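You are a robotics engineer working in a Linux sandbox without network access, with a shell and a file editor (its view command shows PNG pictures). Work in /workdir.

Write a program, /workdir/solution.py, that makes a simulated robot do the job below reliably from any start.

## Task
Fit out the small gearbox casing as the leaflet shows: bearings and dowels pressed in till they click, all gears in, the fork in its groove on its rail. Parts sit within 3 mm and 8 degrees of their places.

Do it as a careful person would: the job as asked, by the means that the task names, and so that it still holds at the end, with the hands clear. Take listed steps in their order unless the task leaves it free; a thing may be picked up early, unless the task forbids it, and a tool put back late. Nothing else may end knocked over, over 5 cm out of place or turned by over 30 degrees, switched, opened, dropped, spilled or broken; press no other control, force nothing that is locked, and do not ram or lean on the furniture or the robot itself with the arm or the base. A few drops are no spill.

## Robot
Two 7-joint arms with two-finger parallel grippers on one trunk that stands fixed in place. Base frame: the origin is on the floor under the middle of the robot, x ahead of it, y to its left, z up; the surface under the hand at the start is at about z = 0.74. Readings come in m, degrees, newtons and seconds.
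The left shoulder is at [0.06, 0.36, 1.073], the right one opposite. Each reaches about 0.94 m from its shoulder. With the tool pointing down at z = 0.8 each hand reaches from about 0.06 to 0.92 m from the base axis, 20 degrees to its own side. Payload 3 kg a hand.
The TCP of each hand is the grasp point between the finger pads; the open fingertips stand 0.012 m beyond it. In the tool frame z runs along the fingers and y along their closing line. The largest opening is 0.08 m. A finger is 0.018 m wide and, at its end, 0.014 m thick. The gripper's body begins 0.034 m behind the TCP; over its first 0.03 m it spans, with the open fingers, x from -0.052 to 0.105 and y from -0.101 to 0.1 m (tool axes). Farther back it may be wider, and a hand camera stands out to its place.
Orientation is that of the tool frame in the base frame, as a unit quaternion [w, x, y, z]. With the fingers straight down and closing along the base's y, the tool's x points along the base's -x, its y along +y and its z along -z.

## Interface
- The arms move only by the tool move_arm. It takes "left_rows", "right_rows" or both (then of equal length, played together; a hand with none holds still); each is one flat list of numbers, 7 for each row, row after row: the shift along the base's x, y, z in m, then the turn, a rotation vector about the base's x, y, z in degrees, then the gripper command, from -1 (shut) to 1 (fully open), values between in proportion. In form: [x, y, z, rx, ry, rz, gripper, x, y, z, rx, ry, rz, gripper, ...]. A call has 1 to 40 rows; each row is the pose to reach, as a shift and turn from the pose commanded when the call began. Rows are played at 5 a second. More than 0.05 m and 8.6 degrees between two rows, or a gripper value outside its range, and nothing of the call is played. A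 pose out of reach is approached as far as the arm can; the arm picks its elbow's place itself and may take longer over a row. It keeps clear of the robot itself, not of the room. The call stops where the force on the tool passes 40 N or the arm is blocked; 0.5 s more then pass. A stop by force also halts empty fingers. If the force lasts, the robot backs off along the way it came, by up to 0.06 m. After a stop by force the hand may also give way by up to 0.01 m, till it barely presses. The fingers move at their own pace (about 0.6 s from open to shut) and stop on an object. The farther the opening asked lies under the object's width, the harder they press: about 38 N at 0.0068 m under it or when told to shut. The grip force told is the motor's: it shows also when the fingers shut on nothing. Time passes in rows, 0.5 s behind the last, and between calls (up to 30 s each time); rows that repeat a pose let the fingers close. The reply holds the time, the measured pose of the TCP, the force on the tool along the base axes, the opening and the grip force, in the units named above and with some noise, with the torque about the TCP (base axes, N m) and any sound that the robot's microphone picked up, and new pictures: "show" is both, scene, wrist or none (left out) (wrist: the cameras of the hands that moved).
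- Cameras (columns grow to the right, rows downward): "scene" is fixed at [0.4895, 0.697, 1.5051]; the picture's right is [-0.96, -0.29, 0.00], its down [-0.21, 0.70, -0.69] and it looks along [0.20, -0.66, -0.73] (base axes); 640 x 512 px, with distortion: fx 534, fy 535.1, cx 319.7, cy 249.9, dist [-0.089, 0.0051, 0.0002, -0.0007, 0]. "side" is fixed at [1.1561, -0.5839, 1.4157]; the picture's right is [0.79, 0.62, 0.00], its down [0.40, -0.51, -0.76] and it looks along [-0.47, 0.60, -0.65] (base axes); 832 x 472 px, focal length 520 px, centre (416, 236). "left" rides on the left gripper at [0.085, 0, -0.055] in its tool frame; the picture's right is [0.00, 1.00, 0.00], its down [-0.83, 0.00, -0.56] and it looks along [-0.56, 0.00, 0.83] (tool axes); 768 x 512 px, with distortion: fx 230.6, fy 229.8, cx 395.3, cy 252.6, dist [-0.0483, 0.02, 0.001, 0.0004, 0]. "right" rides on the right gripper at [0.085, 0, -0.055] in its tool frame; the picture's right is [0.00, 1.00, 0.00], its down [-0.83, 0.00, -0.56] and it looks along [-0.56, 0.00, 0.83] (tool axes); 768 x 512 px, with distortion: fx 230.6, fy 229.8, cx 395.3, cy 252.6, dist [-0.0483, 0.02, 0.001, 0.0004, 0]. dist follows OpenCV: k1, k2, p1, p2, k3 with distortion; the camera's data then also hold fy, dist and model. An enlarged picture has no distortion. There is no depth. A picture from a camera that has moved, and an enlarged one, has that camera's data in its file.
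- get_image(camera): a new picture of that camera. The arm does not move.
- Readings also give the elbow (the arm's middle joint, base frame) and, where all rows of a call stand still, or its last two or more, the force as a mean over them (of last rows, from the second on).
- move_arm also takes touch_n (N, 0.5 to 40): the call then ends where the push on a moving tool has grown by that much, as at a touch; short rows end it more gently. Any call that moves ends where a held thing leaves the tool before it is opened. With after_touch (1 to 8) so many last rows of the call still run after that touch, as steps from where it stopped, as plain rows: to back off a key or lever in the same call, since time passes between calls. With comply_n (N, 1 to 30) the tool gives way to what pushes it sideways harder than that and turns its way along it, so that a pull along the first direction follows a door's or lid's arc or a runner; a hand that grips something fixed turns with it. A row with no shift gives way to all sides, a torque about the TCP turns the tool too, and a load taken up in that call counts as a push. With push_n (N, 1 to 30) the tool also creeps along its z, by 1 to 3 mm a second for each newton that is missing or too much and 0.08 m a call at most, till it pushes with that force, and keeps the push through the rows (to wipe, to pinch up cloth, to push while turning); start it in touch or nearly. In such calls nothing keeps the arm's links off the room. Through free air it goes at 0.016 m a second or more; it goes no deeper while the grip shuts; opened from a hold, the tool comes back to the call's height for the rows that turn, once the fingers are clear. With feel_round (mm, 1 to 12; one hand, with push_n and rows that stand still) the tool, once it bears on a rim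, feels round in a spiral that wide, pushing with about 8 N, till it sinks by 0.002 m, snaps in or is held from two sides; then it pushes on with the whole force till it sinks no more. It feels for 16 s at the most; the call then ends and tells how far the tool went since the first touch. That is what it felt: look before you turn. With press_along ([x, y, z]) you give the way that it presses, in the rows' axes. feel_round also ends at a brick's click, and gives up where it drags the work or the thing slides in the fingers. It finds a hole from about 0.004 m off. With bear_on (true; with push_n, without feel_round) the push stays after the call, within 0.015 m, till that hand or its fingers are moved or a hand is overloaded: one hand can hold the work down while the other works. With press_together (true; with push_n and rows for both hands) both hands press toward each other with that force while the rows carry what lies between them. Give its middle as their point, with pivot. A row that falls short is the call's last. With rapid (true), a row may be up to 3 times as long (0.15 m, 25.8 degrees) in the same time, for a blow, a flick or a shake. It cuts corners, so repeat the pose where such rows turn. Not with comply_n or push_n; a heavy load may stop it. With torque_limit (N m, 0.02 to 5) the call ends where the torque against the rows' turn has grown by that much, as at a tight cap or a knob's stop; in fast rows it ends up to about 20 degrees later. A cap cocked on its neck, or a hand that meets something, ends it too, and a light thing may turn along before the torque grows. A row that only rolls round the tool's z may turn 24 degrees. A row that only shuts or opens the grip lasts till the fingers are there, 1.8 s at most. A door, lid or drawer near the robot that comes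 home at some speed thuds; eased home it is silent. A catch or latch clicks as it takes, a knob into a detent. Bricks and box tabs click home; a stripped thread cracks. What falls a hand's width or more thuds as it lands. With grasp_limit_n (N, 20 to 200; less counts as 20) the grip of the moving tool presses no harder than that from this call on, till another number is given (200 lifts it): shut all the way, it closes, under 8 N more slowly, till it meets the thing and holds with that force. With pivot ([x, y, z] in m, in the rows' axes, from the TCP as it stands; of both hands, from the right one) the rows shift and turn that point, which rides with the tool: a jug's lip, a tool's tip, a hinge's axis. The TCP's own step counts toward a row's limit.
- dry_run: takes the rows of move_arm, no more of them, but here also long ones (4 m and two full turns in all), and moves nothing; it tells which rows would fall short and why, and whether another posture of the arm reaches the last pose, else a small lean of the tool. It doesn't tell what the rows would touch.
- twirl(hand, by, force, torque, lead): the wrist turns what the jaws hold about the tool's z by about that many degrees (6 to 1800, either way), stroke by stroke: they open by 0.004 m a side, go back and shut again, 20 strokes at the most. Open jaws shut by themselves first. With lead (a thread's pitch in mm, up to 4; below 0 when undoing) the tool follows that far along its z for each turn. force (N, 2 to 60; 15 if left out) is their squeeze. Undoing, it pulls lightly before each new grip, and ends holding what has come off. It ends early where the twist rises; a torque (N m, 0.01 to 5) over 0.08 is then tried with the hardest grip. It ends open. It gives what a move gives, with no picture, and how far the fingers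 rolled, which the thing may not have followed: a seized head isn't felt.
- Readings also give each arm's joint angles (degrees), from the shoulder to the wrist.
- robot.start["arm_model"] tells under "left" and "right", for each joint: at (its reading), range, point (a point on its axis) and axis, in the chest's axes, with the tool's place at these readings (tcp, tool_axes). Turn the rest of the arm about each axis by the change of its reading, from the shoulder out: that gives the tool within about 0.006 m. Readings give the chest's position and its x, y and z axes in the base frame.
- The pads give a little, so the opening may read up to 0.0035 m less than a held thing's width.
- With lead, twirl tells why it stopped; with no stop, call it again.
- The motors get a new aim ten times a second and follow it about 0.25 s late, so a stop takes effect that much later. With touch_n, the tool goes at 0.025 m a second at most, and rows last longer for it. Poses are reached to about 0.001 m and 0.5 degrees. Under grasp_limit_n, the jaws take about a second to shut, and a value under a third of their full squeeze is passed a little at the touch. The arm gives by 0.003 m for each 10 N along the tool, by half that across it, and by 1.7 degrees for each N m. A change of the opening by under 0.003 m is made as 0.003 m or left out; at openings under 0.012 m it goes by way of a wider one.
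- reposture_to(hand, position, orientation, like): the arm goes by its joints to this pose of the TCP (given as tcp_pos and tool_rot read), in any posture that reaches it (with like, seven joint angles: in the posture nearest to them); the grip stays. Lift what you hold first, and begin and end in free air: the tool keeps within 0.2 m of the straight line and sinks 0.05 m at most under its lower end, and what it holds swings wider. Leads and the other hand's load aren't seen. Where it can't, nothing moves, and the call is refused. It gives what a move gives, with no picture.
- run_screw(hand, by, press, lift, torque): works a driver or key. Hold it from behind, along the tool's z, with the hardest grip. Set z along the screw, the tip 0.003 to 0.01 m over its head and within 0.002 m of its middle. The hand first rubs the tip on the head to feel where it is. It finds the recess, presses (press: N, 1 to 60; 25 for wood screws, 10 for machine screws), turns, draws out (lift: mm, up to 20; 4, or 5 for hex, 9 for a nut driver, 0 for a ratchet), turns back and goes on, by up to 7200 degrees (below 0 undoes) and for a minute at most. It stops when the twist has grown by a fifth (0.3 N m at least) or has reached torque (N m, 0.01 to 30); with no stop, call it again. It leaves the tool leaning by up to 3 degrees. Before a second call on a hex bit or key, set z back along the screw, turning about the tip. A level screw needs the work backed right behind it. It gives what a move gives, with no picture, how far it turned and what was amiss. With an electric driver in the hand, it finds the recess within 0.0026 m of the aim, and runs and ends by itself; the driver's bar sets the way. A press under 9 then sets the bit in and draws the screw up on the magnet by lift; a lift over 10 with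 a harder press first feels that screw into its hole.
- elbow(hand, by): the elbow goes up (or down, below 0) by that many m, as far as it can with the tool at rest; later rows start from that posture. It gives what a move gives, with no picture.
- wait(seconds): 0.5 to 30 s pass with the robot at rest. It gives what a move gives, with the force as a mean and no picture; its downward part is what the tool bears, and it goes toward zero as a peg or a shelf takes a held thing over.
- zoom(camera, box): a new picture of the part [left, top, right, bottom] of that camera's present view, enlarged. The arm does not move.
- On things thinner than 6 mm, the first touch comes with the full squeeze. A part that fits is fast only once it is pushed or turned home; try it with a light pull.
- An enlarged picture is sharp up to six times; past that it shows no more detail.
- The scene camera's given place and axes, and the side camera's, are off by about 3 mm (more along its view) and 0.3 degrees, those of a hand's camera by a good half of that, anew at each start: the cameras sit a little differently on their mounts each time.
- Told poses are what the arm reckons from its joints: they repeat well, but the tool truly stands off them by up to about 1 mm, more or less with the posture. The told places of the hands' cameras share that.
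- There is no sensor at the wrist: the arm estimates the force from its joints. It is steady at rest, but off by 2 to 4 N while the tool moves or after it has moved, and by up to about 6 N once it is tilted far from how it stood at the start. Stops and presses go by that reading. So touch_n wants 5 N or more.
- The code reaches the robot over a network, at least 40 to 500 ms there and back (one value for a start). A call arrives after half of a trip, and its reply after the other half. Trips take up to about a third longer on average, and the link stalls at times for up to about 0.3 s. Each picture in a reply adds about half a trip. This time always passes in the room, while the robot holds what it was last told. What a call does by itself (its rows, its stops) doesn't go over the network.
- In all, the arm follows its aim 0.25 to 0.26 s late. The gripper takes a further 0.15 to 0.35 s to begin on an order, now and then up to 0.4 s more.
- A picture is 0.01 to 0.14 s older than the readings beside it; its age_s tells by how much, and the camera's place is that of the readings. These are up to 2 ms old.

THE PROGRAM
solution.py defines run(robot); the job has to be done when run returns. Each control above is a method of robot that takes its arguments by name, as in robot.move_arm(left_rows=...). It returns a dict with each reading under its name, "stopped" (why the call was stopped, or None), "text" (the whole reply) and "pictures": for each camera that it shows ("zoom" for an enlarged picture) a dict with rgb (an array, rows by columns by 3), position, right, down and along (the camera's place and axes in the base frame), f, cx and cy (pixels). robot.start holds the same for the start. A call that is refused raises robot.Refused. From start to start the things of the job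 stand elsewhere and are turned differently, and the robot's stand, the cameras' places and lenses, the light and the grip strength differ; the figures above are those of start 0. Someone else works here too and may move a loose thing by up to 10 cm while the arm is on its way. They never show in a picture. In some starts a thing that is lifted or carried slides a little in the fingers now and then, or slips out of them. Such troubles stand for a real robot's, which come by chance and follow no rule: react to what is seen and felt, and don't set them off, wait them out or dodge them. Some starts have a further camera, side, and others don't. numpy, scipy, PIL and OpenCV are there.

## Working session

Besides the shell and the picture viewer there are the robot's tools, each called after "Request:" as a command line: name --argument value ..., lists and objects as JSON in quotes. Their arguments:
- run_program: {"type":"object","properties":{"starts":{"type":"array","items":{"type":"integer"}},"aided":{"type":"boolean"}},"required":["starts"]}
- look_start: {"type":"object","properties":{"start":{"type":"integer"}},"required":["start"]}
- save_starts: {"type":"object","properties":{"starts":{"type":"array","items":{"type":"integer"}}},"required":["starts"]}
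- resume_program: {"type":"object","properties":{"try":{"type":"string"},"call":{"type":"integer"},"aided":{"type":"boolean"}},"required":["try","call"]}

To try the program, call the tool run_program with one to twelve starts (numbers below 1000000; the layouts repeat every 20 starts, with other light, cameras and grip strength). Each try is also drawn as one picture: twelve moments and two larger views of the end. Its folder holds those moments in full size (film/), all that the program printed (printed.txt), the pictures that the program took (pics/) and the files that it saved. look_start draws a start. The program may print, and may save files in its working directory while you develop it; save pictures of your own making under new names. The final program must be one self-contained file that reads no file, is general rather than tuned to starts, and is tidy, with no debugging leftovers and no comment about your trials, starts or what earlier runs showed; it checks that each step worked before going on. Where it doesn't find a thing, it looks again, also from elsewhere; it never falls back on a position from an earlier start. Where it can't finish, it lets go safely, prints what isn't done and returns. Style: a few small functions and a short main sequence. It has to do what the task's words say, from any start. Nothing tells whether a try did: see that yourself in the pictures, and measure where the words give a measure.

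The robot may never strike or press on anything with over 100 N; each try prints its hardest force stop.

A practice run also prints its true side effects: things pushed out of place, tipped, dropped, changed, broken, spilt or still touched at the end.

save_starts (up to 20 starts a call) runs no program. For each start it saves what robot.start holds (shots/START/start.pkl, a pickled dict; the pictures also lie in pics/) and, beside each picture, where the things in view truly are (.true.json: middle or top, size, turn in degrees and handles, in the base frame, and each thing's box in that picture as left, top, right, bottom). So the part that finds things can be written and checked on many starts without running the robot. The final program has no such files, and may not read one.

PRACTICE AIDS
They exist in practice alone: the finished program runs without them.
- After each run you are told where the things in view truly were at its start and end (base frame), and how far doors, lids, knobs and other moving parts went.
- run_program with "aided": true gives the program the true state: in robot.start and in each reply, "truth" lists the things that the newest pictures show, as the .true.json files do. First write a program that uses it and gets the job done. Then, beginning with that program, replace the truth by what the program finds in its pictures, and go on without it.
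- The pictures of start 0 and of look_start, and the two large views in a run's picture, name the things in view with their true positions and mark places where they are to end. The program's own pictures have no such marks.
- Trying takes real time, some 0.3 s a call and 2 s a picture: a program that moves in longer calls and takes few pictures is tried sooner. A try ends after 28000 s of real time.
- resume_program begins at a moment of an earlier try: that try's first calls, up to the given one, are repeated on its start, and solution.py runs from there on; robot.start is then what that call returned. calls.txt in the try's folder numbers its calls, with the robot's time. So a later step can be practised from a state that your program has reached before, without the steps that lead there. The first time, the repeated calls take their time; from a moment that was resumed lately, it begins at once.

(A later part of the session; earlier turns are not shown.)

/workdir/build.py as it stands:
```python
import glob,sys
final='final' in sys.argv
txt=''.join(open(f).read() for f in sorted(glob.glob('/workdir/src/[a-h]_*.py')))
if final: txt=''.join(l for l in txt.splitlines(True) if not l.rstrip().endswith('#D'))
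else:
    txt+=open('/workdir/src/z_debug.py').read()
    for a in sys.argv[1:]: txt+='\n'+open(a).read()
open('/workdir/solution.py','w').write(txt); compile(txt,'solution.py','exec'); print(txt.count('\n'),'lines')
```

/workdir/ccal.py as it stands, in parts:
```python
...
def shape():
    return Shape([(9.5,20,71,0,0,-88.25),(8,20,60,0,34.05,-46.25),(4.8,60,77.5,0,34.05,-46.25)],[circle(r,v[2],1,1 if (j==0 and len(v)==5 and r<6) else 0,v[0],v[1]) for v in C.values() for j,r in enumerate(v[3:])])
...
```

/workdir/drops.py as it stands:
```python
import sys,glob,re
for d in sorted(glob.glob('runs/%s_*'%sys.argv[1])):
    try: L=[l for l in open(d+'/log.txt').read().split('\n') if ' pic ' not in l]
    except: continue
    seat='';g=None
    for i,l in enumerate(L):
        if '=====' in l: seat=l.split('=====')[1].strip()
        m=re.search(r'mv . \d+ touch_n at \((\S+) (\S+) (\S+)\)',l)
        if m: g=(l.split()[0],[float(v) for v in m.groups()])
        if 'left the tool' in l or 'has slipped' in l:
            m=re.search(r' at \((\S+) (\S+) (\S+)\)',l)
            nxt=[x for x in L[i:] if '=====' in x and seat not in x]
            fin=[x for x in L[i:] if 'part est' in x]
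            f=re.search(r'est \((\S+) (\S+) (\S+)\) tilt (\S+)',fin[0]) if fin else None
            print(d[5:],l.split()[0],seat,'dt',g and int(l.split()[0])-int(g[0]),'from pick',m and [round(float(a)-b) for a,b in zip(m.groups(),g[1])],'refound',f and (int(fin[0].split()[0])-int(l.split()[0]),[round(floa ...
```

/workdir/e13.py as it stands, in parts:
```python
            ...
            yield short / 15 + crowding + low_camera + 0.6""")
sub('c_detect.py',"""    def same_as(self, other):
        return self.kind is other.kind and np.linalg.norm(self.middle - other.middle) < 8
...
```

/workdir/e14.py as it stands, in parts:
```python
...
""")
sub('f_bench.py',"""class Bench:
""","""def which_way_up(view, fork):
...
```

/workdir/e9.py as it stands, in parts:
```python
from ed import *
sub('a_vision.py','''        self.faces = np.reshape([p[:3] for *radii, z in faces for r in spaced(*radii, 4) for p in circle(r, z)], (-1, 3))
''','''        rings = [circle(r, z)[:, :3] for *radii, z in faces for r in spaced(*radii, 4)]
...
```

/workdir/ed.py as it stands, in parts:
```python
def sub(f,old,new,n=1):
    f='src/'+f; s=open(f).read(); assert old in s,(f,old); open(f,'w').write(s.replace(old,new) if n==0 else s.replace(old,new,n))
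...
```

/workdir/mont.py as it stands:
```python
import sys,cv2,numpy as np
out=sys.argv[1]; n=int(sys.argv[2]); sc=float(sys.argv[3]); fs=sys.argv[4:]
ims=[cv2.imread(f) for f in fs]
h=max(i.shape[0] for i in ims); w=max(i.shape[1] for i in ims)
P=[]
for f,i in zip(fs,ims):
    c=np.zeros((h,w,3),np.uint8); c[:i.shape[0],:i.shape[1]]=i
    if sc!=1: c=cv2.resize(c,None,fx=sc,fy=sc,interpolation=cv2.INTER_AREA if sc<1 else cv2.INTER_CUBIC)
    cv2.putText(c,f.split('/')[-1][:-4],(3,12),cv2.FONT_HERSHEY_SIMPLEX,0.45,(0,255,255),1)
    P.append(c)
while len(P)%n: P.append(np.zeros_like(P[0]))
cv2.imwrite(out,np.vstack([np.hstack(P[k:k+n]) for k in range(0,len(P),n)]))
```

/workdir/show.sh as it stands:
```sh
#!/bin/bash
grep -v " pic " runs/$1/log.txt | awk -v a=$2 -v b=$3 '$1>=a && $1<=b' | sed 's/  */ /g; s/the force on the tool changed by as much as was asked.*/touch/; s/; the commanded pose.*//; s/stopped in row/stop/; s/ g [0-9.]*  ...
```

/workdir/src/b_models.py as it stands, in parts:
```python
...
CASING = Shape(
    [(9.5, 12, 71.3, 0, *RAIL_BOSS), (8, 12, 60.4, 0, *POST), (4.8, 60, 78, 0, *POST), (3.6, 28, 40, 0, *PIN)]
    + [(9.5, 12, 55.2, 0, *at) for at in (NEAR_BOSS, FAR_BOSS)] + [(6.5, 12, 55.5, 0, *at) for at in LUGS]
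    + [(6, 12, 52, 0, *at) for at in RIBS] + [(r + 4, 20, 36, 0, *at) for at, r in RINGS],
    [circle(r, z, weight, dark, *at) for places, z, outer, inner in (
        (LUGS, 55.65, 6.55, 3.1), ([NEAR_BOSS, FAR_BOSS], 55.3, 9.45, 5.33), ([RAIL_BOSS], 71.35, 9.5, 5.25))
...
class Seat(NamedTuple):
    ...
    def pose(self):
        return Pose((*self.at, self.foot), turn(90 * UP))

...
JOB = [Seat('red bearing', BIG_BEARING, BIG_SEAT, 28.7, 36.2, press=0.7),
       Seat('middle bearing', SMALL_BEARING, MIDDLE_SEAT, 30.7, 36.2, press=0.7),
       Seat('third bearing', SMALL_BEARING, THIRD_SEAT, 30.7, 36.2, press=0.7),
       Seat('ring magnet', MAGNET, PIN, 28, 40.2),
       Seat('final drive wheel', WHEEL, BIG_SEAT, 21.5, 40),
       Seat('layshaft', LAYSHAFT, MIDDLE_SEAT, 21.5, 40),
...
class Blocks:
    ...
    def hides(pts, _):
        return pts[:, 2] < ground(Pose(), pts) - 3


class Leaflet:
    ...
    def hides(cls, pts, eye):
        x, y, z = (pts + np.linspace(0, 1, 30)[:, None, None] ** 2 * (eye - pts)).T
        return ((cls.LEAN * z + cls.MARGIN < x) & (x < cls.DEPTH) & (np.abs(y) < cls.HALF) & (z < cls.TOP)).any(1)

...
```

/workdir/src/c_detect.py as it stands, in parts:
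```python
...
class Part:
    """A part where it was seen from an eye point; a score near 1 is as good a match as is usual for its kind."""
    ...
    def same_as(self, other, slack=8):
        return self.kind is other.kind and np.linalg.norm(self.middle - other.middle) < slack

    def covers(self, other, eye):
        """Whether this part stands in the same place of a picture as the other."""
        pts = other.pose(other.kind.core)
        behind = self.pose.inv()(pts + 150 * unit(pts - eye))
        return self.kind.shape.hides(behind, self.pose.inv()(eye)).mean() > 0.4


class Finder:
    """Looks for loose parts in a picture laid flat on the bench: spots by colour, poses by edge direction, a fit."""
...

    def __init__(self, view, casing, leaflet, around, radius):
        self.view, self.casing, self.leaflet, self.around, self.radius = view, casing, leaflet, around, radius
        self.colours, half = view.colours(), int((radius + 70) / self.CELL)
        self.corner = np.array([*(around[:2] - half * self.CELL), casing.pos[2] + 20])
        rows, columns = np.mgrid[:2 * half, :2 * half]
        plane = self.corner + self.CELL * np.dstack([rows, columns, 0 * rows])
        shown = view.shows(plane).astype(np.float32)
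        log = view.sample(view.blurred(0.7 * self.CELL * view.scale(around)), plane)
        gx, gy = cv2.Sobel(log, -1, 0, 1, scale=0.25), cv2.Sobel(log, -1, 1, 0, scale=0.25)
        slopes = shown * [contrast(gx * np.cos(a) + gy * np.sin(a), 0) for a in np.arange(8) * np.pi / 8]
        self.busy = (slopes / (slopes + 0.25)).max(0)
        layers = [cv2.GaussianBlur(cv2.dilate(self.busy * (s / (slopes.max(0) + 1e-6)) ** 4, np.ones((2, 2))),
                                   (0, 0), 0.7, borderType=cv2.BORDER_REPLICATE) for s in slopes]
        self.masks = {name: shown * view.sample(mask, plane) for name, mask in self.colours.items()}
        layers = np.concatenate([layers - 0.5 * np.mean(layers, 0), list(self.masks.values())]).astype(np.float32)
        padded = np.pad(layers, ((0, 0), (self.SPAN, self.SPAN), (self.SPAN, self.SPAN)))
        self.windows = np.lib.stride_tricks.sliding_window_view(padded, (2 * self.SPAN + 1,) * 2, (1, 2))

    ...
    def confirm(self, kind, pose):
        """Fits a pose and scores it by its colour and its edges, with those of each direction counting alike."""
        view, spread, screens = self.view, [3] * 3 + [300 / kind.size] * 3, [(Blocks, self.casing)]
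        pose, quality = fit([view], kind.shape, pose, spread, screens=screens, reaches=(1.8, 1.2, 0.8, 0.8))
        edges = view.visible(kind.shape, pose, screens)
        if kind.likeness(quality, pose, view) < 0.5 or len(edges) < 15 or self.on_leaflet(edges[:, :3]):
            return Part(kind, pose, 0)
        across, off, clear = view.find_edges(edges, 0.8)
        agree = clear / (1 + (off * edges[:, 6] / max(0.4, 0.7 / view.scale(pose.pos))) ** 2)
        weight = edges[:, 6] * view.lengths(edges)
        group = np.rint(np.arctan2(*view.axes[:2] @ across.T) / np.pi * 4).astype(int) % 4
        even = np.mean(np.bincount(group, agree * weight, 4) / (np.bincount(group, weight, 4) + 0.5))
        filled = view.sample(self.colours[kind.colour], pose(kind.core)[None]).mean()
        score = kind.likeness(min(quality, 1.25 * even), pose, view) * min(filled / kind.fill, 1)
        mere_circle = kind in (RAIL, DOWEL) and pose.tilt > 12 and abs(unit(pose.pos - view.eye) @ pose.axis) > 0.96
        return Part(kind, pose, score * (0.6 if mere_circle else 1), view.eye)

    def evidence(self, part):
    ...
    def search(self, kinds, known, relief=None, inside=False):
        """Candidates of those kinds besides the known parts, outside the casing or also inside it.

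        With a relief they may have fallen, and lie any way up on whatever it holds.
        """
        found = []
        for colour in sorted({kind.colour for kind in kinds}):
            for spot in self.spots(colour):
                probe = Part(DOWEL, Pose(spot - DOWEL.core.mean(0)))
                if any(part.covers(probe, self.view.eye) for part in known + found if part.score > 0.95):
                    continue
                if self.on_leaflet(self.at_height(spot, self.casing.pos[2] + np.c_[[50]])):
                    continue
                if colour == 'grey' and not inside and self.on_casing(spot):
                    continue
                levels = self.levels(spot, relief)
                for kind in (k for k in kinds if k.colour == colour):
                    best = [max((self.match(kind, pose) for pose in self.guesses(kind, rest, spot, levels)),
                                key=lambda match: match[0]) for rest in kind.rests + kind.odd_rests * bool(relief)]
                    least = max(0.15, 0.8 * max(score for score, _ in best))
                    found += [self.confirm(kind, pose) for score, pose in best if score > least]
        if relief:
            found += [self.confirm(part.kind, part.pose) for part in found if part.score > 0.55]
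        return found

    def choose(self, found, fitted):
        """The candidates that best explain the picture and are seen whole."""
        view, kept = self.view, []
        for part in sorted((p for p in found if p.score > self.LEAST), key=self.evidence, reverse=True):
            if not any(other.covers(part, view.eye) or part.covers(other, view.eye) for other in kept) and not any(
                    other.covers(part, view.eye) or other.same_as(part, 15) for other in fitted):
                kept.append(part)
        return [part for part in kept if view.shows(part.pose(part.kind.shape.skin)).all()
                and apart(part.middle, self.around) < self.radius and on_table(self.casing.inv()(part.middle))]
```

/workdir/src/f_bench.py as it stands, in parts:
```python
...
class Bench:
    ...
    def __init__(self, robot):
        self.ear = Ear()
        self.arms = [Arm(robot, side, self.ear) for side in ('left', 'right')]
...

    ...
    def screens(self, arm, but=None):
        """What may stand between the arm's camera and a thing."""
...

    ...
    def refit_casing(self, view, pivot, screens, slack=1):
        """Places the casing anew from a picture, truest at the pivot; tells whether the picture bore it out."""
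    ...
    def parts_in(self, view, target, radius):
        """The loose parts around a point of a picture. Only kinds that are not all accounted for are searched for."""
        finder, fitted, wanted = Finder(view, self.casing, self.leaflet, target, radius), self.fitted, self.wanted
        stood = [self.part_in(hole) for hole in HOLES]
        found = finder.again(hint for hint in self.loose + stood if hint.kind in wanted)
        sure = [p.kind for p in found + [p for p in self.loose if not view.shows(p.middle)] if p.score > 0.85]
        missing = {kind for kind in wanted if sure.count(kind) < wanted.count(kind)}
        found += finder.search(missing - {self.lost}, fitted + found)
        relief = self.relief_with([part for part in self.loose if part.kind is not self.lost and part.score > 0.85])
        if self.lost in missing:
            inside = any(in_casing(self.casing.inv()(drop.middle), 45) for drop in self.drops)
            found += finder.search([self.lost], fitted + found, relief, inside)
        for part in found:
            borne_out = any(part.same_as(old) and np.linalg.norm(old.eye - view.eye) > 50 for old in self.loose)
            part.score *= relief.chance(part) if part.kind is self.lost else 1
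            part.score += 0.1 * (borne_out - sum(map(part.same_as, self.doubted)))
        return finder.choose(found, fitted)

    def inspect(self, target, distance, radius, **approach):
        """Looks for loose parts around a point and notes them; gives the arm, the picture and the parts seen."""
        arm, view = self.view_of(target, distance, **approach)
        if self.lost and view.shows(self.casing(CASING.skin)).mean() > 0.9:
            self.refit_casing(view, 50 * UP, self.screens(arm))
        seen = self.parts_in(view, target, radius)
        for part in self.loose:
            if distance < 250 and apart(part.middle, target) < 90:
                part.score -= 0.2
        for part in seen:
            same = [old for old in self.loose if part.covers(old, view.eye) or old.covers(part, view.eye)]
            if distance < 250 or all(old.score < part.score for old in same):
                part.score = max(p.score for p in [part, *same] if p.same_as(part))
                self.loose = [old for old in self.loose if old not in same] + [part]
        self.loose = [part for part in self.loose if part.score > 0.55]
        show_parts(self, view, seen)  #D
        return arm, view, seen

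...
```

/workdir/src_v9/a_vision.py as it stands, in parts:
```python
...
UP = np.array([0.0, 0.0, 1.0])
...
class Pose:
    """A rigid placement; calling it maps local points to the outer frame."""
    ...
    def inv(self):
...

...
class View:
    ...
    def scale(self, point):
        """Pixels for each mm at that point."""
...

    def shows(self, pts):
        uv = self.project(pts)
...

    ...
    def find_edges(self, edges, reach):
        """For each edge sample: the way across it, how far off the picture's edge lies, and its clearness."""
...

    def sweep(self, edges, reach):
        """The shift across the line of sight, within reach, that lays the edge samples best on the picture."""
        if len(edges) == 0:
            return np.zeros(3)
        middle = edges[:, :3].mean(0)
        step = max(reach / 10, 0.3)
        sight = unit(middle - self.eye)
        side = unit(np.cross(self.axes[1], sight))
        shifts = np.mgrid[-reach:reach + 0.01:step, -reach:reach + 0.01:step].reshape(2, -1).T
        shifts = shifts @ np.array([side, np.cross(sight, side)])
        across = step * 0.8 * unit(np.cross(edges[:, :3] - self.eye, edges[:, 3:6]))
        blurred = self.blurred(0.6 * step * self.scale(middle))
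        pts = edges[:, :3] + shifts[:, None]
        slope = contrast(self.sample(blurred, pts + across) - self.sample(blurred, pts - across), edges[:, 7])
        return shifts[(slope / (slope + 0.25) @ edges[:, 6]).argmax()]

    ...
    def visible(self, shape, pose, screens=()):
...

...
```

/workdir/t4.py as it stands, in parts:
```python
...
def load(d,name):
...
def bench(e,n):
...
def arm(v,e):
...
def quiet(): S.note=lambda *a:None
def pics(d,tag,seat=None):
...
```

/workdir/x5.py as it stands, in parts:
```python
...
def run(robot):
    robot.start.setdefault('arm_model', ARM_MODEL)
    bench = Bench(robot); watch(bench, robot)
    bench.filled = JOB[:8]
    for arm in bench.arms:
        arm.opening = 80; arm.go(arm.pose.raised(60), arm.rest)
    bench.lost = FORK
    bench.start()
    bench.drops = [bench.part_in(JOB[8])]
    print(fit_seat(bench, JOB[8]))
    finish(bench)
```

```bash
cd /workdir && python build.py && cat > t26.py <<'EOF'
from t4 import *
quiet()
R=pickle.load(open('t22.pkl','rb')); print(len(R),sum(r[3] for r in R)); out=[]; last=None
for d,name,n,ok,score,pos,rot in R:
    if (d,name)!=last:
        v,e=load(d,name); b=bench(e,n); a=arm(v,e); a.width=80; last=(d,name)
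        if v.shows(b.casing(CASING.skin)).mean()>0.5: b.refit_casing(v,50*UP,b.screens(a))
        things=[(CASING,b.casing)]+[(p.kind.shape,p.pose) for p in b.fitted]
        E=np.vstack([v.visible(s,p,[t for t in things if t[1] is not p]) for s,p in things]); E=E[E[:,6]>0.45]
        _,off,clear=v.find_edges(E,0.8); agree=clear/(1+(off/max(0.4,0.7/v.scale(b.casing.pos)))**2)
    k=JOB[n].kind; pose=Pose(pos,rot)
    hid=k.shape.hides(pose.inv()(E[:,:3]),pose.inv()(v.eye))
    out.append((k.name,ok,score,hid.sum(),agree[hid].mean() if hid.any() else 0,agree[~hid].mean(),d[5:],name,b.casing.inv()(Part(k,pose).middle).round(),round(pose.tilt)))
for o in sorted(out,key=lambda o:(o[0],o[1],-o[2])):
    if o[1] or o[2]>0.78: print('%-12s %d %.2f n%3d hid %.2f rest %.2f %s %s %s %d'%((o[0][:12],)+o[1:]))
EOF
sleep 200; cat t22.txt; export OMP_NUM_THREADS=1 OPENBLAS_NUM_THREADS=1; python t26.py
```

```text
2007 lines
92 pictures
183 2Traceback (most recent call last):
  File "/workdir/t26.py", line 6, in <module>
    v,e=load(d,name); b=bench(e,n); a=arm(v,e); a.width=80; last=(d,name)
                                      ~~~^^^^^
  File "/workdir/t4.py", line 20, in arm
    a=A(); a.pose=v.tool; a.width=min(e['width']); a.look=lambda *x,**k:v; a.plan=None; return a
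                                      ~^^^^^^^^^
KeyError: 'width'
```

```bash
cd /workdir && sed -i "s/min(e\['width'\])/min(e.get('width',[80]))/" t4.py; export OMP_NUM_THREADS=1 OPENBLAS_NUM_THREADS=1; python t26.py; cat t22.txt
```

```text
183 2
dowel        0 0.79 n  0 hid 0.00 rest 0.46 029_start171 d092_seen [-48.  30.  26.] 80
dowel        1 1.03 n 14 hid 0.18 rest 0.36 028_start177 d085_seen [61. 83. 65.] 8
dowel        1 0.85 n 14 hid 0.10 rest 0.49 024_start105 d121_seen [62. 88. 65.] 8
drive shaft  0 0.81 n 51 hid 0.56 rest 0.47 027_start149 d082_seen [  4. -98.  95.] 1
layshaft     0 1.13 n242 hid 0.54 rest 0.52 024_start105 d046_seen [ -0. -43.  45.] 135
layshaft     0 1.11 n313 hid 0.50 rest 0.51 027_start149 d049_seen [ -4. -38.  46.] 135
layshaft     0 1.11 n257 hid 0.54 rest 0.52 024_start105 d049_seen [ -2. -44.  45.] 132
layshaft     0 1.09 n324 hid 0.50 rest 0.50 027_start149 d056_seen [ -4. -37.  47.] 134
layshaft     0 1.05 n207 hid 0.53 rest 0.53 027_start145 d052_seen [ 1. -1. 44.] 137
layshaft     0 1.01 n 44 hid 0.39 rest 0.53 024_start105 d049_seen [-45.  27.  50.] 92
layshaft     0 1.01 n123 hid 0.55 rest 0.50 027_start149 d049_seen [-22. -69.  49.] 115
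layshaft     0 1.00 n125 hid 0.53 rest 0.49 027_start149 d056_seen [-23. -69.  50.] 116
layshaft     0 0.99 n215 hid 0.58 rest 0.54 026_start131 d056_seen [-38. -51.  46.] 131
layshaft     0 0.99 n 67 hid 0.59 rest 0.52 024_start105 d049_seen [-39. -71.  47.] 94
layshaft     0 0.99 n178 hid 0.48 rest 0.56 026_start131 d053_seen [-36.  -0.  47.] 133
layshaft     0 0.98 n114 hid 0.56 rest 0.57 027_start145 d061_seen [-49.   3.  49.] 75
layshaft     0 0.98 n181 hid 0.58 rest 0.54 027_start145 d058_seen [-28. -57.  49.] 117
layshaft     0 0.97 n143 hid 0.51 rest 0.49 027_start145 d056_seen [-19. -65.  50.] 87
layshaft     0 0.97 n297 hid 0.53 rest 0.55 027_start145 d058_seen [ -1. -35.  43.] 136
layshaft     0 0.96 n196 hid 0.53 rest 0.55 027_start145 d055_seen [-11. -55.  45.] 135
layshaft     0 0.96 n 45 hid 0.44 rest 0.44 027_start145 d059_seen [-49.  30.  49.] 114
layshaft     0 0.96 n270 hid 0.52 rest 0.51 028_start165 d049_seen [-11. -44.  44.] 133
layshaft     0 0.95 n135 hid 0.61 rest 0.54 026_start131 d056_seen [-43.  -8.  44.] 132
layshaft     0 0.94 n252 hid 0.55 rest 0.55 026_start131 d053_seen [ -8. -53.  54.] 45
layshaft     0 0.94 n 41 hid 0.41 rest 0.42 029_start165 d048_seen [43. 99. 82.] 64
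layshaft     0 0.94 n175 hid 0.54 rest 0.50 027_start149 d051_seen [-21. -59.  71.] 88
layshaft     0 0.94 n255 hid 0.53 rest 0.50 027_start149 d051_seen [-52.  -3.  65.] 37
layshaft     0 0.93 n235 hid 0.49 rest 0.50 027_start145 d056_seen [  2. -38.  50.] 114
layshaft     0 0.93 n296 hid 0.48 rest 0.46 027_start149 d054_seen [-19. -32.  49.] 132
layshaft     0 0.93 n178 hid 0.57 rest 0.52 024_start105 d046_seen [-28. -58.  51.] 114
layshaft     0 0.93 n 29 hid 0.55 rest 0.49 029_start205 d061_seen [58. 30. 50.] 89
layshaft     0 0.93 n259 hid 0.57 rest 0.54 027_start145 d055_seen [-24. -13.  47.] 93
layshaft     0 0.93 n126 hid 0.53 rest 0.51 028_start165 d049_seen [-48.   6.  50.] 73
layshaft     0 0.93 n102 hid 0.62 rest 0.54 027_start145 d055_seen [-40. -64.  48.] 112
layshaft     0 0.93 n141 hid 0.51 rest 0.51 027_start149 d051_seen [  9. -23.  51.] 90
layshaft     0 0.93 n115 hid 0.61 rest 0.56 027_start145 d061_seen [-37. -62.  51.] 114
layshaft     0 0.92 n171 hid 0.50 rest 0.46 027_start149 d054_seen [  9. -19.  48.] 89
layshaft     0 0.92 n146 hid 0.54 rest 0.55 027_start145 d058_seen [-45.  12.  45.] 134
layshaft     0 0.92 n184 hid 0.57 rest 0.54 027_start145 d062_seen [-29. -56.  47.] 114
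layshaft     0 0.92 n 29 hid 0.56 rest 0.49 029_start205 d056_seen [58. 30. 51.] 89
layshaft     0 0.92 n177 hid 0.58 rest 0.57 027_start145 d061_seen [  1. -28.  49.] 90
layshaft     0 0.92 n 78 hid 0.67 rest 0.55 028_start173 d046_seen [-37.  21.  49.] 130
layshaft     0 0.92 n213 hid 0.50 rest 0.50 028_start173 d045_seen [-24. -51.  45.] 137
layshaft     0 0.91 n 66 hid 0.49 rest 0.55 027_start145 d054_seen [ 39. -27.  51.] 115
layshaft     0 0.91 n276 hid 0.59 rest 0.54 026_start131 d065_seen [-43. -26.  49.] 113
layshaft     0 0.91 n172 hid 0.53 rest 0.50 027_start149 d052_seen [-16. -65.  51.] 113
layshaft     0 0.91 n159 hid 0.54 rest 0.49 024_start105 d047_seen [-1. -2. 57.] 44
layshaft     0 0.91 n  0 hid 0.00 rest 0.50 029_start205 d051_seen [56. 41. 50.] 91
layshaft     0 0.91 n116 hid 0.52 rest 0.53 027_start145 d052_seen [-49.   4.  48.] 73
layshaft     0 0.91 n142 hid 0.51 rest 0.53 024_start105 d050_seen [-49.   7.  51.] 73
layshaft     0 0.91 n288 hid 0.49 rest 0.51 028_start173 d047_seen [-8. -5. 45.] 132
layshaft     0 0.91 n122 hid 0.54 rest 0.54 027_start145 d062_seen [-48.   7.  49.] 73
layshaft     0 0.91 n170 hid 0.59 rest 0.56 027_start145 d061_seen [-40. -28.  49.] 75
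layshaft     0 0.91 n136 hid 0.58 rest 0.54 029_start165 d063_seen [ 49. -86.  76.] 114
layshaft     0 0.90 n137 hid 0.54 rest 0.51 027_start149 d057_seen [-19. -70.  50.] 114
layshaft     0 0.90 n186 hid 0.52 rest 0.50 027_start149 d059_seen [-17. -64.  53.] 111
layshaft     0 0.90 n172 hid 0.57 rest 0.52 024_start105 d049_seen [-39. -29.  48.] 75
layshaft     0 0.89 n 97 hid 0.58 rest 0.53 027_start145 d052_seen [ -9. -78.  50.] 74
layshaft     0 0.89 n 60 hid 0.44 rest 0.56 027_start145 d054_seen [40. 12. 48.] 113
layshaft     0 0.89 n 28 hid 0.30 rest 0.52 028_start165 d049_seen [-29. -82.  49.] 90
layshaft     0 0.89 n236 hid 0.50 rest 0.52 028_start165 d049_seen [  7. -12.  49.] 113
layshaft     0 0.89 n183 hid 0.52 rest 0.57 028_start173 d046_seen [-51. -26.  61.] 33
layshaft     0 0.89 n143 hid 0.52 rest 0.53 024_start105 d046_seen [-46.  11.  45.] 135
layshaft     0 0.89 n169 hid 0.27 rest 0.26 029_start165 d062_seen [ 25. -77.  73.] 132
layshaft     0 0.89 n 81 hid 0.59 rest 0.50 028_start173 d047_seen [-40. -64.  47.] 91
layshaft     0 0.88 n133 hid 0.51 rest 0.50 028_start173 d045_seen [-48.   1.  49.] 76
layshaft     0 0.88 n 29 hid 0.36 rest 0.54 024_start105 d050_seen [-30. -83.  48.] 89
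layshaft     0 0.87 n 93 hid 0.55 rest 0.52 024_start105 d049_seen [ -8. -77.  53.] 71
layshaft     0 0.87 n267 hid 0.50 rest 0.52 027_start145 d053_seen [-13.  -8.  56.] 50
layshaft     0 0.86 n 61 hid 0.58 rest 0.53 027_start145 d052_seen [-39. -71.  47.] 92
layshaft     0 0.86 n237 hid 0.52 rest 0.50 028_start173 d047_seen [-24. -42.  45.] 132
layshaft     0 0.86 n121 hid 0.55 rest 0.53 027_start145 d052_seen [-54. -32.  48.] 91
layshaft     0 0.86 n195 hid 0.56 rest 0.52 024_start105 d050_seen [-23. -47.  41.] 137
layshaft     0 0.86 n 97 hid 0.48 rest 0.52 027_start145 d053_seen [-15. -51.  51.] 91
layshaft     0 0.85 n 87 hid 0.41 rest 0.52 027_start145 d053_seen [53.  3. 48.] 113
layshaft     0 0.83 n 35 hid 0.65 rest 0.52 024_start105 d046_seen [-44.  97.  62.] 33
layshaft     0 0.83 n 90 hid 0.52 rest 0.53 024_start105 d046_seen [-12.  90.  82.] 76
layshaft     0 0.82 n 22 hid 0.50 rest 0.55 029_start165 d063_seen [-38. -70.  49.] 73
layshaft     0 0.82 n 33 hid 0.63 rest 0.50 027_start149 d052_seen [-25. 113.  61.] 64
layshaft     0 0.82 n191 hid 0.50 rest 0.53 024_start105 d049_seen [ 4. -2. 46.] 58
layshaft     0 0.81 n203 hid 0.61 rest 0.53 026_start131 d053_seen [ 14. -15.  49.] 118
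layshaft     0 0.81 n115 hid 0.46 rest 0.56 026_start131 d053_seen [-54. -22.  45.] 121
layshaft     0 0.81 n 85 hid 0.41 rest 0.51 028_start173 d045_seen [ 14. -55.  48.] 86
layshaft     0 0.81 n248 hid 0.31 rest 0.21 029_start165 d062_seen [ -4. -86.  63.] 32
layshaft     0 0.81 n192 hid 0.49 rest 0.50 027_start149 d056_seen [-43.  17.  67.] 20
layshaft     0 0.81 n 18 hid 0.67 rest 0.42 027_start145 d046_seen [56. 46. 63.] 33
layshaft     0 0.81 n159 hid 0.51 rest 0.53 024_start105 d046_seen [11. -7. 47.] 75
layshaft     0 0.81 n158 hid 0.55 rest 0.52 024_start105 d046_seen [-40. -28.  49.] 73
layshaft     0 0.80 n 24 hid 0.68 rest 0.53 024_start105 d050_seen [-30. 119.  61.] 76
layshaft     0 0.80 n114 hid 0.50 rest 0.47 027_start149 d054_seen [-42. -58.  51.] 89
layshaft     0 0.80 n 35 hid 0.68 rest 0.49 029_start205 d051_seen [ 30. 105.  45.] 133
layshaft     0 0.80 n 85 hid 0.46 rest 0.51 024_start105 d047_seen [-49.  19.  49.] 60
layshaft     0 0.80 n127 hid 0.53 rest 0.54 027_start145 d062_seen [-48. -10.  47.] 94
layshaft     0 0.79 n 33 hid 0.71 rest 0.56 027_start145 d061_seen [-47.  95.  56.] 87
layshaft     0 0.79 n 40 hid 0.61 rest 0.41 029_start165 d052_seen [28. 91. 63.] 21
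layshaft     0 0.79 n205 hid 0.58 rest 0.54 027_start145 d058_seen [-62. -13.  62.] 35
layshaft     0 0.79 n 80 hid 0.48 rest 0.50 027_start145 d056_seen [-53. -31.  45.] 134
layshaft     0 0.79 n 44 hid 0.54 rest 0.55 027_start145 d054_seen [49. 66. 69.] 20
layshaft     0 0.79 n 80 hid 0.59 rest 0.54 027_start145 d055_seen [-34.  14.  46.] 61
layshaft     0 0.78 n 33 hid 0.62 rest 0.50 028_start173 d047_seen [-21. 107.  47.] 113
layshaft     0 0.78 n 59 hid 0.53 rest 0.51 028_start165 d049_seen [-19. 103.  58.] 10
layshaft     0 0.78 n  9 hid 0.45 rest 0.53 026_start131 d054_seen [ 40. -18.  50.] 90
layshaft     0 0.78 n 36 hid 0.39 rest 0.55 026_start131 d053_seen [ 8. 89. 81.] 61
92 pictures
```

```bash
cd /workdir && pkill -f t22.py; cat > t27.py <<'EOF'
from t4 import *
import random
quiet(); out=[]; random.seed(2)
for d in sorted(glob.glob('runs/02[89]_*')+glob.glob('runs/03[01]_*')):
    P=[p for p in pics(d,'seen') if p[1]>=7]; random.shuffle(P); c=0
    for name,n in P[:8]:
        v,e=load(d,name); b=bench(e,n); a=arm(v,e); a.width=80
        if v.shows(b.casing(CASING.skin)).mean()<0.9 or c>=2: continue
        c+=1; b.refit_casing(v,50*UP,b.screens(a)); F=b.fitted
        for i in range(4,n):
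            things=[(CASING,b.casing)]+[(p.kind.shape,p.pose) for j,p in enumerate(F) if j!=i]
            E=np.vstack([v.visible(s,p,[t for t in things if t[1] is not p]) for s,p in things]); E=E[E[:,6]>0.45]
            _,off,clear=v.find_edges(E,0.8); agree=clear/(1+(off/max(0.4,0.7/v.scale(b.casing.pos)))**2)
            k,pose=F[i].kind,F[i].pose; hid=k.shape.hides(pose.inv()(E[:,:3]),pose.inv()(v.eye))
            if hid.sum()>=15: out.append((k.name,hid.sum(),agree[hid].mean(),agree[~hid].mean()))
for k in sorted({o[0] for o in out}):
    x=np.array([o[1:] for o in out if o[0]==k]); print(k,len(x),'n',np.percentile(x[:,0],[0,50,100]),'hid',np.percentile(x[:,1],[5,50,90,100]).round(2),'ratio',np.percentile(x[:,1]/x[:,2],[5,50,90,100]).round(2))
x=np.array([o[1:] for o in out])
for lo,hi in ((15,30),(30,60),(60,120),(120,999)):
    y=x[(x[:,0]>=lo)&(x[:,0]<hi)]; print(lo,hi,len(y),np.percentile(y[:,1]/y[:,2],[5,50,90,100]).round(2),np.percentile(y[:,1],[5,50,90,100]).round(2))
EOF
export OMP_NUM_THREADS=1 OPENBLAS_NUM_THREADS=1; time python t27.py
```

```text
drive shaft 49 n [122. 155. 175.] hid [0.16 0.23 0.26 0.28] ratio [0.34 0.51 0.57 0.59]
final drive wheel 49 n [106. 199. 395.] hid [0.13 0.15 0.18 0.32] ratio [0.28 0.33 0.41 0.74]
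layshaft 49 n [ 47. 191. 260.] hid [0.13 0.16 0.19 0.29] ratio [0.29 0.35 0.45 0.7 ]
reverse gear 1 n [44. 44. 44.] hid [0.24 0.24 0.24 0.24] ratio [0.56 0.56 0.56 0.56]
selector fork 49 n [ 58.  98. 150.] hid [0.17 0.27 0.31 0.33] ratio [0.41 0.61 0.68 0.78]
selector rail 39 n [16. 16. 16.] hid [0.06 0.1  0.13 0.16] ratio [0.14 0.22 0.31 0.36]
15 30 39 [0.14 0.22 0.31 0.36] [0.06 0.1  0.13 0.16]
30 60 9 [0.33 0.43 0.48 0.56] [0.14 0.18 0.22 0.24]
60 120 42 [0.53 0.63 0.68 0.78] [0.23 0.28 0.31 0.33]
120 999 146 [0.29 0.37 0.55 0.7 ] [0.13 0.17 0.25 0.29]
real	0m11.516s
user	0m10.820s
sys	0m0.415s
```

```bash
cd /workdir && cat > e15.py <<'EOF'
from ed import *
sub('a_vision.py','''    def sweep(self, edges, reach):
''','''    def agreement(self, edges):
        """For each edge sample: the way across it, and how well the picture bears it out."""
        across, off, clear = self.find_edges(edges, 0.8)
        return across, clear / (1 + (off * edges[:, 6] / max(0.4, 0.7 / self.scale(edges[:, :3].mean(0)))) ** 2)

    def sweep(self, edges, reach):
''')
sub('c_detect.py','''    def __init__(self, view, casing, leaflet, around, radius):
        self.view, self.casing, self.leaflet, self.around, self.radius = view, casing, leaflet, around, radius
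''','''    def __init__(self, view, casing, leaflet, fitted, around, radius):
        self.view, self.casing, self.leaflet, self.around, self.radius = view, casing, leaflet, around, radius
        self.fitted, things = fitted, [(CASING, casing)] + [(part.kind.shape, part.pose) for part in fitted]
        self.backdrop = np.vstack([view.visible(*thing, set(things) - {thing}) for thing in things])
''')
sub('c_detect.py','''        across, off, clear = view.find_edges(edges, 0.8)
        agree = clear / (1 + (off * edges[:, 6] / max(0.4, 0.7 / view.scale(pose.pos))) ** 2)
''','''        across, agree = view.agreement(edges)
''')
sub('c_detect.py','''        return Part(kind, pose, score * (0.6 if mere_circle else 1), view.eye)
''','''        return Part(kind, pose, score * self.opacity(kind, pose) * (0.6 if mere_circle else 1), view.eye)

    def opacity(self, kind, pose):
        """1 for a large part that hides the edges behind it; down to a half if the picture shows them even so."""
        edges = self.backdrop[self.backdrop[:, 6] >= 0.7]
        hidden = edges[kind.shape.hides(pose.inv()(edges[:, :3]), pose.inv()(self.view.eye))]
        if kind.size < 50 or len(hidden) == 0:
            return 1
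        return 1 - np.clip(2.5 * np.sum(self.view.agreement(hidden)[1] - 0.33) / (len(hidden) + 10), 0, 0.5)
''')
sub('c_detect.py',"for part in known + found if part.score > 0.95):","for part in self.fitted + known + found if part.score > 0.95):")
sub('c_detect.py',"""                if any(part.covers(probe, self.view.eye) for part in self.fitted + known + found if part.score > 0.95):
""","""                if any(p.covers(probe, self.view.eye) for p in self.fitted + known + found if p.score > 0.95):
""")
sub('c_detect.py',"def choose(self, found, fitted):","def choose(self, found):")
sub('c_detect.py',"other.same_as(part, 15) for other in fitted):","other.same_as(part, 15) for other in self.fitted):")
sub('f_bench.py',"finder, fitted, wanted = Finder(view, self.casing, self.leaflet, target, radius), self.fitted, self.wanted","finder, wanted = Finder(view, self.casing, self.leaflet, self.fitted, target, radius), self.wanted")
sub('f_bench.py',"fitted + found","found",0)
sub('f_bench.py',"finder.choose(found, fitted)","finder.choose(found)")
sub('f_bench.py',"view.shows(self.casing(CASING.skin)).mean() > 0.9","view.shows(self.casing(CASING.skin)).mean() > 0.5")
EOF
python e15.py && python build.py && grep -n '.\{121,\}' src/[a-h]_*.py | grep -v '#D$'
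cat > t28.py <<'EOF'
from t4 import *
quiet()
R=pickle.load(open('t22.pkl','rb')); out=[]; last=None
for d,name,n,ok,score,pos,rot in R:
    if (d,name)!=last:
        v,e=load(d,name); b=bench(e,n); a=arm(v,e); last=(d,name)
        if v.shows(b.casing(CASING.skin)).mean()>0.5: b.refit_casing(v,50*UP,b.screens(a))
        f=Finder(v,b.casing,b.leaflet,b.fitted,b.casing.pos,30)
    out.append((score*f.opacity(JOB[n].kind,Pose(pos,rot)),score,JOB[n].name,ok,d[5:],name))
print([('%.2f'%o[0],'%.2f'%o[1],*o[2:]) for o in sorted(out,reverse=True)[:14]]); print(np.mean([o[0]>.65 for o in out]))
import random; random.seed(2); T=[]
for d in sorted(glob.glob('runs/03[01]_*')):
    P=[p for p in pics(d,'seen') if p[1]>=7]; random.shuffle(P); c=0
    for name,n in P[:8]:
        v,e=load(d,name); b=bench(e,n); a=arm(v,e)
        if v.shows(b.casing(CASING.skin)).mean()<0.9 or c>=2: continue
        c+=1; b.refit_casing(v,50*UP,b.screens(a)); F=b.fitted
        for i in range(4,n): T.append(Finder(v,b.casing,b.leaflet,F[:i]+F[i+1:],b.casing.pos,30).opacity(F[i].kind,F[i].pose))
print(np.percentile(T,[0,2,5,10,50]))
EOF
export OMP_NUM_THREADS=1 OPENBLAS_NUM_THREADS=1; time python t28.py
```

```text
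2021 lines
[('1.03', '1.03', 'far dowel', True, '028_start177', 'd085_seen'), ('0.98', '1.01', 'layshaft', False, '024_start105', 'd049_seen'), ('0.91', '0.91', 'layshaft', False, '029_start205', 'd051_seen'), ('0.89', '0.89', 'layshaft', False, '029_start165', 'd062_seen'), ('0.85', '0.85', 'far dowel', True, '024_start105', 'd121_seen'), ('0.81', '0.81', 'layshaft', False, '029_start165', 'd062_seen'), ('0.80', '0.89', 'layshaft', False, '028_start165', 'd049_seen'), ('0.79', '0.79', 'far dowel', False, '029_start171', 'd092_seen'), ('0.78', '0.78', 'layshaft', False, '026_start131', 'd054_seen'), ('0.78', '0.78', 'third bearing', False, '028_start166', 'd029_seen'), ('0.77', '0.77', 'third bearing', False, '029_start175', 'd032_seen'), ('0.76', '0.76', 'near dowel', False, '026_start131', 'd187_seen'), ('0.76', '0.76', 'middle bearing', False, '026_start138', 'd017_seen'), ('0.74', '0.74', 'third bearing', False, '029_start175', 'd034_seen')]
0.24456521739130435
[0.99218562 1.         1.         1.         1.        ]
real	0m19.688s
user	0m18.949s
sys	0m0.696s
```

```bash
cd /workdir && for r in 027 028 029 030 031; do python drops.py $r; done | cut -c1-150; grep -h "left the tool" runs/031_*/log.txt | head -3 | cut -c1-330
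```

```text
027_start144 176 third bearing dt 3 from pick [0, 0, 75] refound (12, [-1, 5], '0.00')
027_start145 291 layshaft dt 3 from pick [0, 0, 71] refound (55, [14, -1], '133.39')
027_start148 123 red bearing dt 3 from pick [0, 0, 21] refound (25, [-131, 3], '0.00')
027_start149 509 drive shaft dt 3 from pick [1, -72, 112] refound (355, [2, 181], '86.18')
027_start154 499 near dowel dt 6 from pick [-97, 213, 98] refound (32, [-92, 228], '72.15')
027_start155 111 red bearing dt 3 from pick [0, 0, 73] refound (14, [-1, 0], '0.00')
027_start155 365 reverse gear dt 3 from pick [0, 0, 80] refound (19, [1, 0], '0.00')
027_start155 685 near dowel dt 4 from pick [10, 17, 75] refound (24, [2, 18], '90.00')
028_start160 75 red bearing dt 4 from pick [-1, -1, 22] refound (19, [-128, -138], '0.00')
028_start163 389 selector fork dt 3 from pick [-1, 1, 90] refound (21, [16, 0], '18.45')
028_start163 507 far dowel dt 5 from pick [4, 202, 94] refound (9, [-53, 60], '90.00')
028_start165 120 middle bearing dt 2 from pick [2, 3, 60] refound (15, [100, -11], '0.00')
028_start166 121 red bearing dt 3 from pick [0, 0, 21] refound (23, [-72, -247], '0.00')
028_start166 204 third bearing dt 3 from pick [20, 23, 77] refound (17, [3, 0], '0.00')
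028_start166 410 drive shaft dt 3 from pick [0, 0, 108] refound (13, [1, 2], '0.00')
028_start167 305 layshaft dt 4 from pick [0, 0, 92] refound (39, [3, 27], '45.53')
028_start178 70 red bearing dt 3 from pick [0, 0, 83] refound (15, [2, 2], '0.00')
029_start165 126 middle bearing dt 3 from pick [0, 3, 80] refound (14, [-99, 11], '0.00')
029_start165 500 layshaft dt 2 from pick [0, 0, 86] refound (43, [-32, -12], '58.02')
029_start170 200 final drive wheel dt 4 from pick [9, -38, 97] refound (20, [4, 18], '36.85')
029_start170 380 selector fork dt 4 from pick [-5, 37, 104] refound (11, [18, -32], '18.12')
029_start175 139 middle bearing dt 3 from pick [17, 14, 61] refound (9, [-3, 179], '0.00')
029_start175 201 third bearing dt 2 from pick [6, 5, 63] refound (13, [6, 0], '0.00')
029_start175 220 third bearing dt 2 from pick [0, 0, 62] refound (11, [-1, 2], '0.00')
029_start205 769 selector fork dt 3 from pick [5, 29, 105] refound (18, [106, -101], '18.01')
029_start225 473 selector fork dt 5 from pick [35, 218, 122] refound (21, [40, 194], '18.57')
030_start181 143 middle bearing dt 5 from pick [0, 0, 19] refound (20, [-118, -3], '0.00')
030_start187 154 third bearing dt 3 from pick [0, 3, 77] refound (14, [-4, 9], '0.00')
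030_start187 323 reverse gear dt 5 from pick [-18, 108, 105] refound (33, [9, 78], '0.00')
031_start187 357 drive shaft dt 3 from pick [0, 0, 98] refound (16, [4, 74], '86.10')
031_start200 409 selector fork dt 8 from pick [12, 136, 114] refound None
031_start202 550 near dowel dt 4 from pick [-11, 33, 77] refound (21, [-15, 31], '90.00')
031_start203 477 selector rail dt 3 from pick [0, 0, 96] refound (35, [-1, -28], '61.56')
031_start208 202 middle bearing dt 4 from pick [60, -24, 64] refound (19, [38, -14], '0.00')
031_start208 358 final drive wheel dt 5 from pick [94, -132, 108] refound (40, [56, -221], '131.43')
031_start208 455 final drive wheel dt 3 from pick [1, 0, 112] refound (175, [-42, 250], '21.56')
031_start208 893 drive shaft dt 3 from pick [0, 0, 99] refound (15, [0, -45], '84.76')
031_start208 1088 far dowel dt 6 from pick [4, 57, 127] refound (14, [45, -72], '90.00')
031_start208 1254 near dowel dt 6 from pick [-29, 107, 82] refound (25, [-56, 135], '90.00')
  357    mv l 18  at (639.5 233.1 930.2) err (-36.2 373.1 -16.3) 0.00 F (-0.10 -0.80 -1.00) w 0.00 g 24.00 q [19,15,-7,125,-1,30,14] stopped in row 4 (left hand): the held thing left the tool; the commanded pose is now the measured one
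  409    mv r 18  at (716.3 -211.2 880.7) err (-7.8 -79.2 -7.7) 79.82 F (0.10 -0.90 -1.10) w 0.00 g 24.60 q [-5,35,18,100,4,45,-18] stopped in row 7 (right hand): the held thing left the tool; the commanded pose is now the measured one
  550    mv r 18  at (625.2 -307.6 843.6) err (20.6 -58.0 -5.7) 61.12 F (0.30 0.20 -1.20) w 0.00 g 29.40 q [-61,56,64,116,-33,50,-57] stopped in row 10 (right hand): the held thing left the tool; the commanded pose is now the measured one
```

```bash
cd /workdir
./show.sh 031_start187 600 700 170 | head -40; grep " pic " runs/031_start187/log.txt | awk '$1>600 && $1<700'; sed -e 's/JOB\[:8\]/JOB[:11]/; s/JOB\[8\]/JOB[11]/g; s/lost = FORK/lost = DOWEL/' x5.py > x6.py; python build.py x6.py
```

```text
 602 hold 1.09 shift (-0.12 0.03 0.27) rot (0.00 0.19 -0.00) w 8.60
 602 hand est (620.3 -198.9 850.9) tilt 0.60 low 89.25 est-true (0.28 0.10 -0.07) true tilt 1.00
 602 refit wide 0.30 0.31
 602 refit (-0.14 -0.14 0.03) 0.04 0.07 0.30
 607 mv r 8 touch_n at (619.4 -209.3 822.6) err (-0.35 0.08 0.05) 0.00 F (2.00 -0.50 -4.50) w 8.60 
 607 hold 1.10 shift (-0.07 0.01 -0.01) rot (0.01 0.10 -0.00) w 8.60
 607 hand est (618.8 -198.8 816.0) tilt 0.17 low 54.37 est-true (-0.20 0.20 0.04) true tilt 0.00
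 607 refit wide 0.20 0.26
 607 refit (5.7 -5.1 0.13) 0.11 0.16 0.26
 610 over est (625.1 -203.7 809.0) tilt 0.00 low 47.25
 611 mv r 4 touch_n at (625.1 -214.0 813.5) err (-0.04 0.28 3.27) 0.00 F (-0.30 -0.60 5.6) w 8.60 
 614 mv r 10 push_n,press_along at (625.1 -214.0 813.5) err (0.60 0.00 -0.10) 0.00 F (-0.50 -0.30 5.8) w 8.60 
 614 depth (-0.04 0.28 3.27)
 617 mv r 4 at (624.7 -214.5 853.2) err (-0.40 -0.50 -2.30) 0.00 F (2.10 0.10 -4.10) w 15.70 
 617 check 0.71 (0.48 0.09 0.20) 0.44
 617 check est (625.6 -203.6 800.2) tilt 0.44 low 38.41 est-true (-0.44 0.41 -6.8) true tilt 0.00
 623 mv r 5 touch_n at (626.0 -203.2 830.1) err (0.92 0.45 5.5) 0.00 F (-3.40 -1.90 12.4) w 0.00 
 625 mv r 6 push_n,press_along at (626.0 -203.2 830.1) err (-0.10 0.20 -0.10) 0.00 F (-4.40 -2.40 17.9) w 0.00 
 627 mv r 10 push_n,press_along at (627.5 -203.3 830.4) err (1.50 -0.10 0.30) 0.00 F (-5.6 -4.90 28.8) w 0.00 
 630 mv r 10 push_n,press_along at (628.5 -203.6 830.2) err (1.00 -0.30 -0.20) 0.00 F (-3.80 -4.30 29.9) w 0.00 
 630 press 10.38 False
 631 mv r 2 at (621.2 -203.8 838.0) err (-3.88 -0.15 -15.1) 0.00 F (0.80 -1.20 0.30) w 0.00 
 633 !! the near dowel does not sit in its seat
 636 ===== near dowel
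 639 seen dowel 0.81 (-54.3 -110.8 60.7) t11
 639 plan none
 643 close wide 0.34
 643 close dowel 0.37 (-1.44 2.07 -2.15) 26.63
 643 !! the dowel is no longer where it was seen
 645 ===== near dowel
 646 seen 
 651 seen dowel 0.87 (-42.7 -113.3 22.3) t10
 657 seen dowel 0.66 (-17.2 -72.8 31.2) t30
 660 seen dowel 0.70 (-61.8 -87.0 20.8) t46; dowel 0.69 (-16.2 -71.9 30.7) t34; dowel 0.68 (-48.3 -2.69 29.4) t72
 669 seen 
 681 seen 
 684 seen 
 689 seen 
 694 seen 
  602       pic d099_hand call 328
  602       pic d100_casing call 329
  607       pic d101_hand call 332
  607       pic d102_casing call 333
  617       pic d103_check call 339
  639       pic d104_seen call 350
  643       pic d105_close call 352
  646       pic d106_seen call 355
  651       pic d107_seen call 358
  657       pic d108_seen call 360
  660       pic d109_seen call 362
  669       pic d110_seen call 365
  681       pic d111_seen call 368
  684       pic d112_seen call 370
  689       pic d113_seen call 372
  694       pic d114_seen call 374
2034 lines
```

Request:
resume_program --try "031_start187" --call 358 --aided true

```text
start 187: the program ran to its end; ended at 784 s after 80 calls; force stops 0; side effects: none; picture: runs/033_start187/film.png
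truly, at the start (base frame, m): ring magnet middle [0.56, -0.198, 0.757], turned 141.0 degrees; final drive wheel middle [0.585, 0.155, 0.789], turned -90.0 degrees; two-gear layshaft middle [0.69, 0.075, 0.791], turned -90.0 degrees; reverse gear middle [0.733, -0.287, 0.758], turned 78.0 degrees; grooved drive shaft middle [0.64, 0.233, 0.79], turned 141.0 degrees; bronze selector fork middle [0.682, -0.379, 0.763], turned 35.0 degrees; selector rail middle [0.58, 0.065, 0.797], turned -90.0 degrees; red-sealed bearing middle [0.549, -0.099, 0.758], turned 76.0 degrees; small sealed bearing middle [0.55, -0.29, 0.757], turned -90.0 degrees; small sealed bearing middle [0.661, -0.277, 0.757], turned -35.0 degrees; locating dowel middle [0.63, -0.346, 0.757], turned -177.0 degrees; locating dowel middle [0.638, -0.447, 0.745], turned -118.0 degrees; casing parts board middle [0.64, -0.1, 0.756], turned -90.0 degrees; small gearbox casing middle [0.673, -0.099, 0.785], turned -90.0 degrees
truly, at the end (base frame, m): ring magnet middle [0.632, -0.117, 0.773], turned 141.0 degrees; final drive wheel middle [0.676, -0.043, 0.797], turned -91.0 degrees; two-gear layshaft middle [0.675, -0.095, 0.799], turned -90.0 degrees; reverse gear middle [0.709, -0.14, 0.807], turned 3.0 degrees; grooved drive shaft middle [0.675, -0.14, 0.812], turned 72.0 degrees; bronze selector fork middle [0.675, -0.162, 0.826], turned -90.0 degrees; selector rail middle [0.676, -0.182, 0.817], turned -135.0 degrees; red-sealed bearing middle [0.675, -0.043, 0.774], turned 150.0 degrees; small sealed bearing middle [0.675, -0.095, 0.775], turned -30.0 degrees; small sealed bearing middle [0.675, -0.141, 0.775], turned -20.0 degrees; locating dowel middle [0.636, -0.211, 0.757], turned -124.0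 degrees; locating dowel middle [0.738, -0.008, 0.797], turned -118.0 degrees; small gearbox casing middle [0.673, -0.099, 0.785], turned -90.0 degrees; casing parts board middle [0.64, -0.1, 0.756], turned -90.0 degrees; gearbox leaflet middle [0.942, -0.193, 0.873], turned -106.0 degrees
near dowel: the place is out of reach
near dowel: the place is out of reach
near dowel: the place is out of reach
near dowel: the place is out of reach
near dowel: the place is out of reach
near dowel: the place is out of reach
near dowel: the place is out of reach
near dowel: the place is out of reach
near dowel: the place is out of reach
near dowel: the place is out of reach
near dowel: the place is out of reach
near dowel: the place is out of reach
near dowel: the place is out of reach
near dowel: the place is out of reach
False
WRONG near dowel 44.8 90
fitted 11 clock 782.4 cpu 23 calls 75
```

```bash
cd /workdir; ./show.sh 033_start187 690 740 190 | head -30; grep " pic " runs/033_start187/log.txt | head -14; python mont.py m1.png 2 1 $(ls runs/033_start187/d0*_seen.jpg | tail -1) $(ls runs/033_start187/d0*_close.jpg | head -1)
```

```text
 691 refit (0.28 -0.08 0.37) 0.03 0.13 0.50
 691 seen 
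 700 seen 
 703 seen 
 713 refit (0.15 0.57 -0.29) 0.08 0.05 0.46
 713 seen dowel 0.96 (-39.3 -115.3 16.1) t88
 713 ===== near dowel
 721 refit (-0.36 -0.41 0.26) 0.09 0.03 0.48
 721 seen dowel 0.98 (-38.6 -116.2 15.5) t81
 721 plan none
 721 !! the place is out of reach
 724 ===== near dowel
 725 refit (-0.10 -0.11 -0.11) 0.10 0.05 0.49
 725 seen dowel 0.89 (-38.5 -116.2 15.2) t81
 725 plan none
 725 !! the place is out of reach
 728 ===== near dowel
 730 refit (-0.00 0.04 -0.02) 0.10 0.02 0.49
 730 seen dowel 0.86 (-38.4 -116.2 14.7) t81
 730 plan none
 730 !! the place is out of reach
 732 ===== near dowel
 735 refit (0.06 -0.02 0.02) 0.09 0.02 0.48
 735 seen dowel 0.89 (-38.4 -116.2 14.7) t81
 735 plan none
 735 !! the place is out of reach
 738 ===== near dowel
 739 refit (-0.11 0.12 0.00) 0.12 0.08 0.49
 739 seen dowel 0.93 (-38.2 -116.3 14.0) t83
 739 plan none
  672       pic d001_casing call 11
  674       pic d002_leaflet call 13
  680       pic d003_seen call 16
  683       pic d004_casing call 18
  683       pic d005_seen call 18
  687       pic d006_casing call 20
  687       pic d007_seen call 20
  691       pic d008_casing call 22
  691       pic d009_seen call 22
  700       pic d010_seen call 25
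  703       pic d011_seen call 27
  713       pic d012_casing call 31
  713       pic d013_seen call 31
  721       pic d014_casing call 34ls: cannot access 'runs/033_start187/d0*_close.jpg': No such file or directory
```

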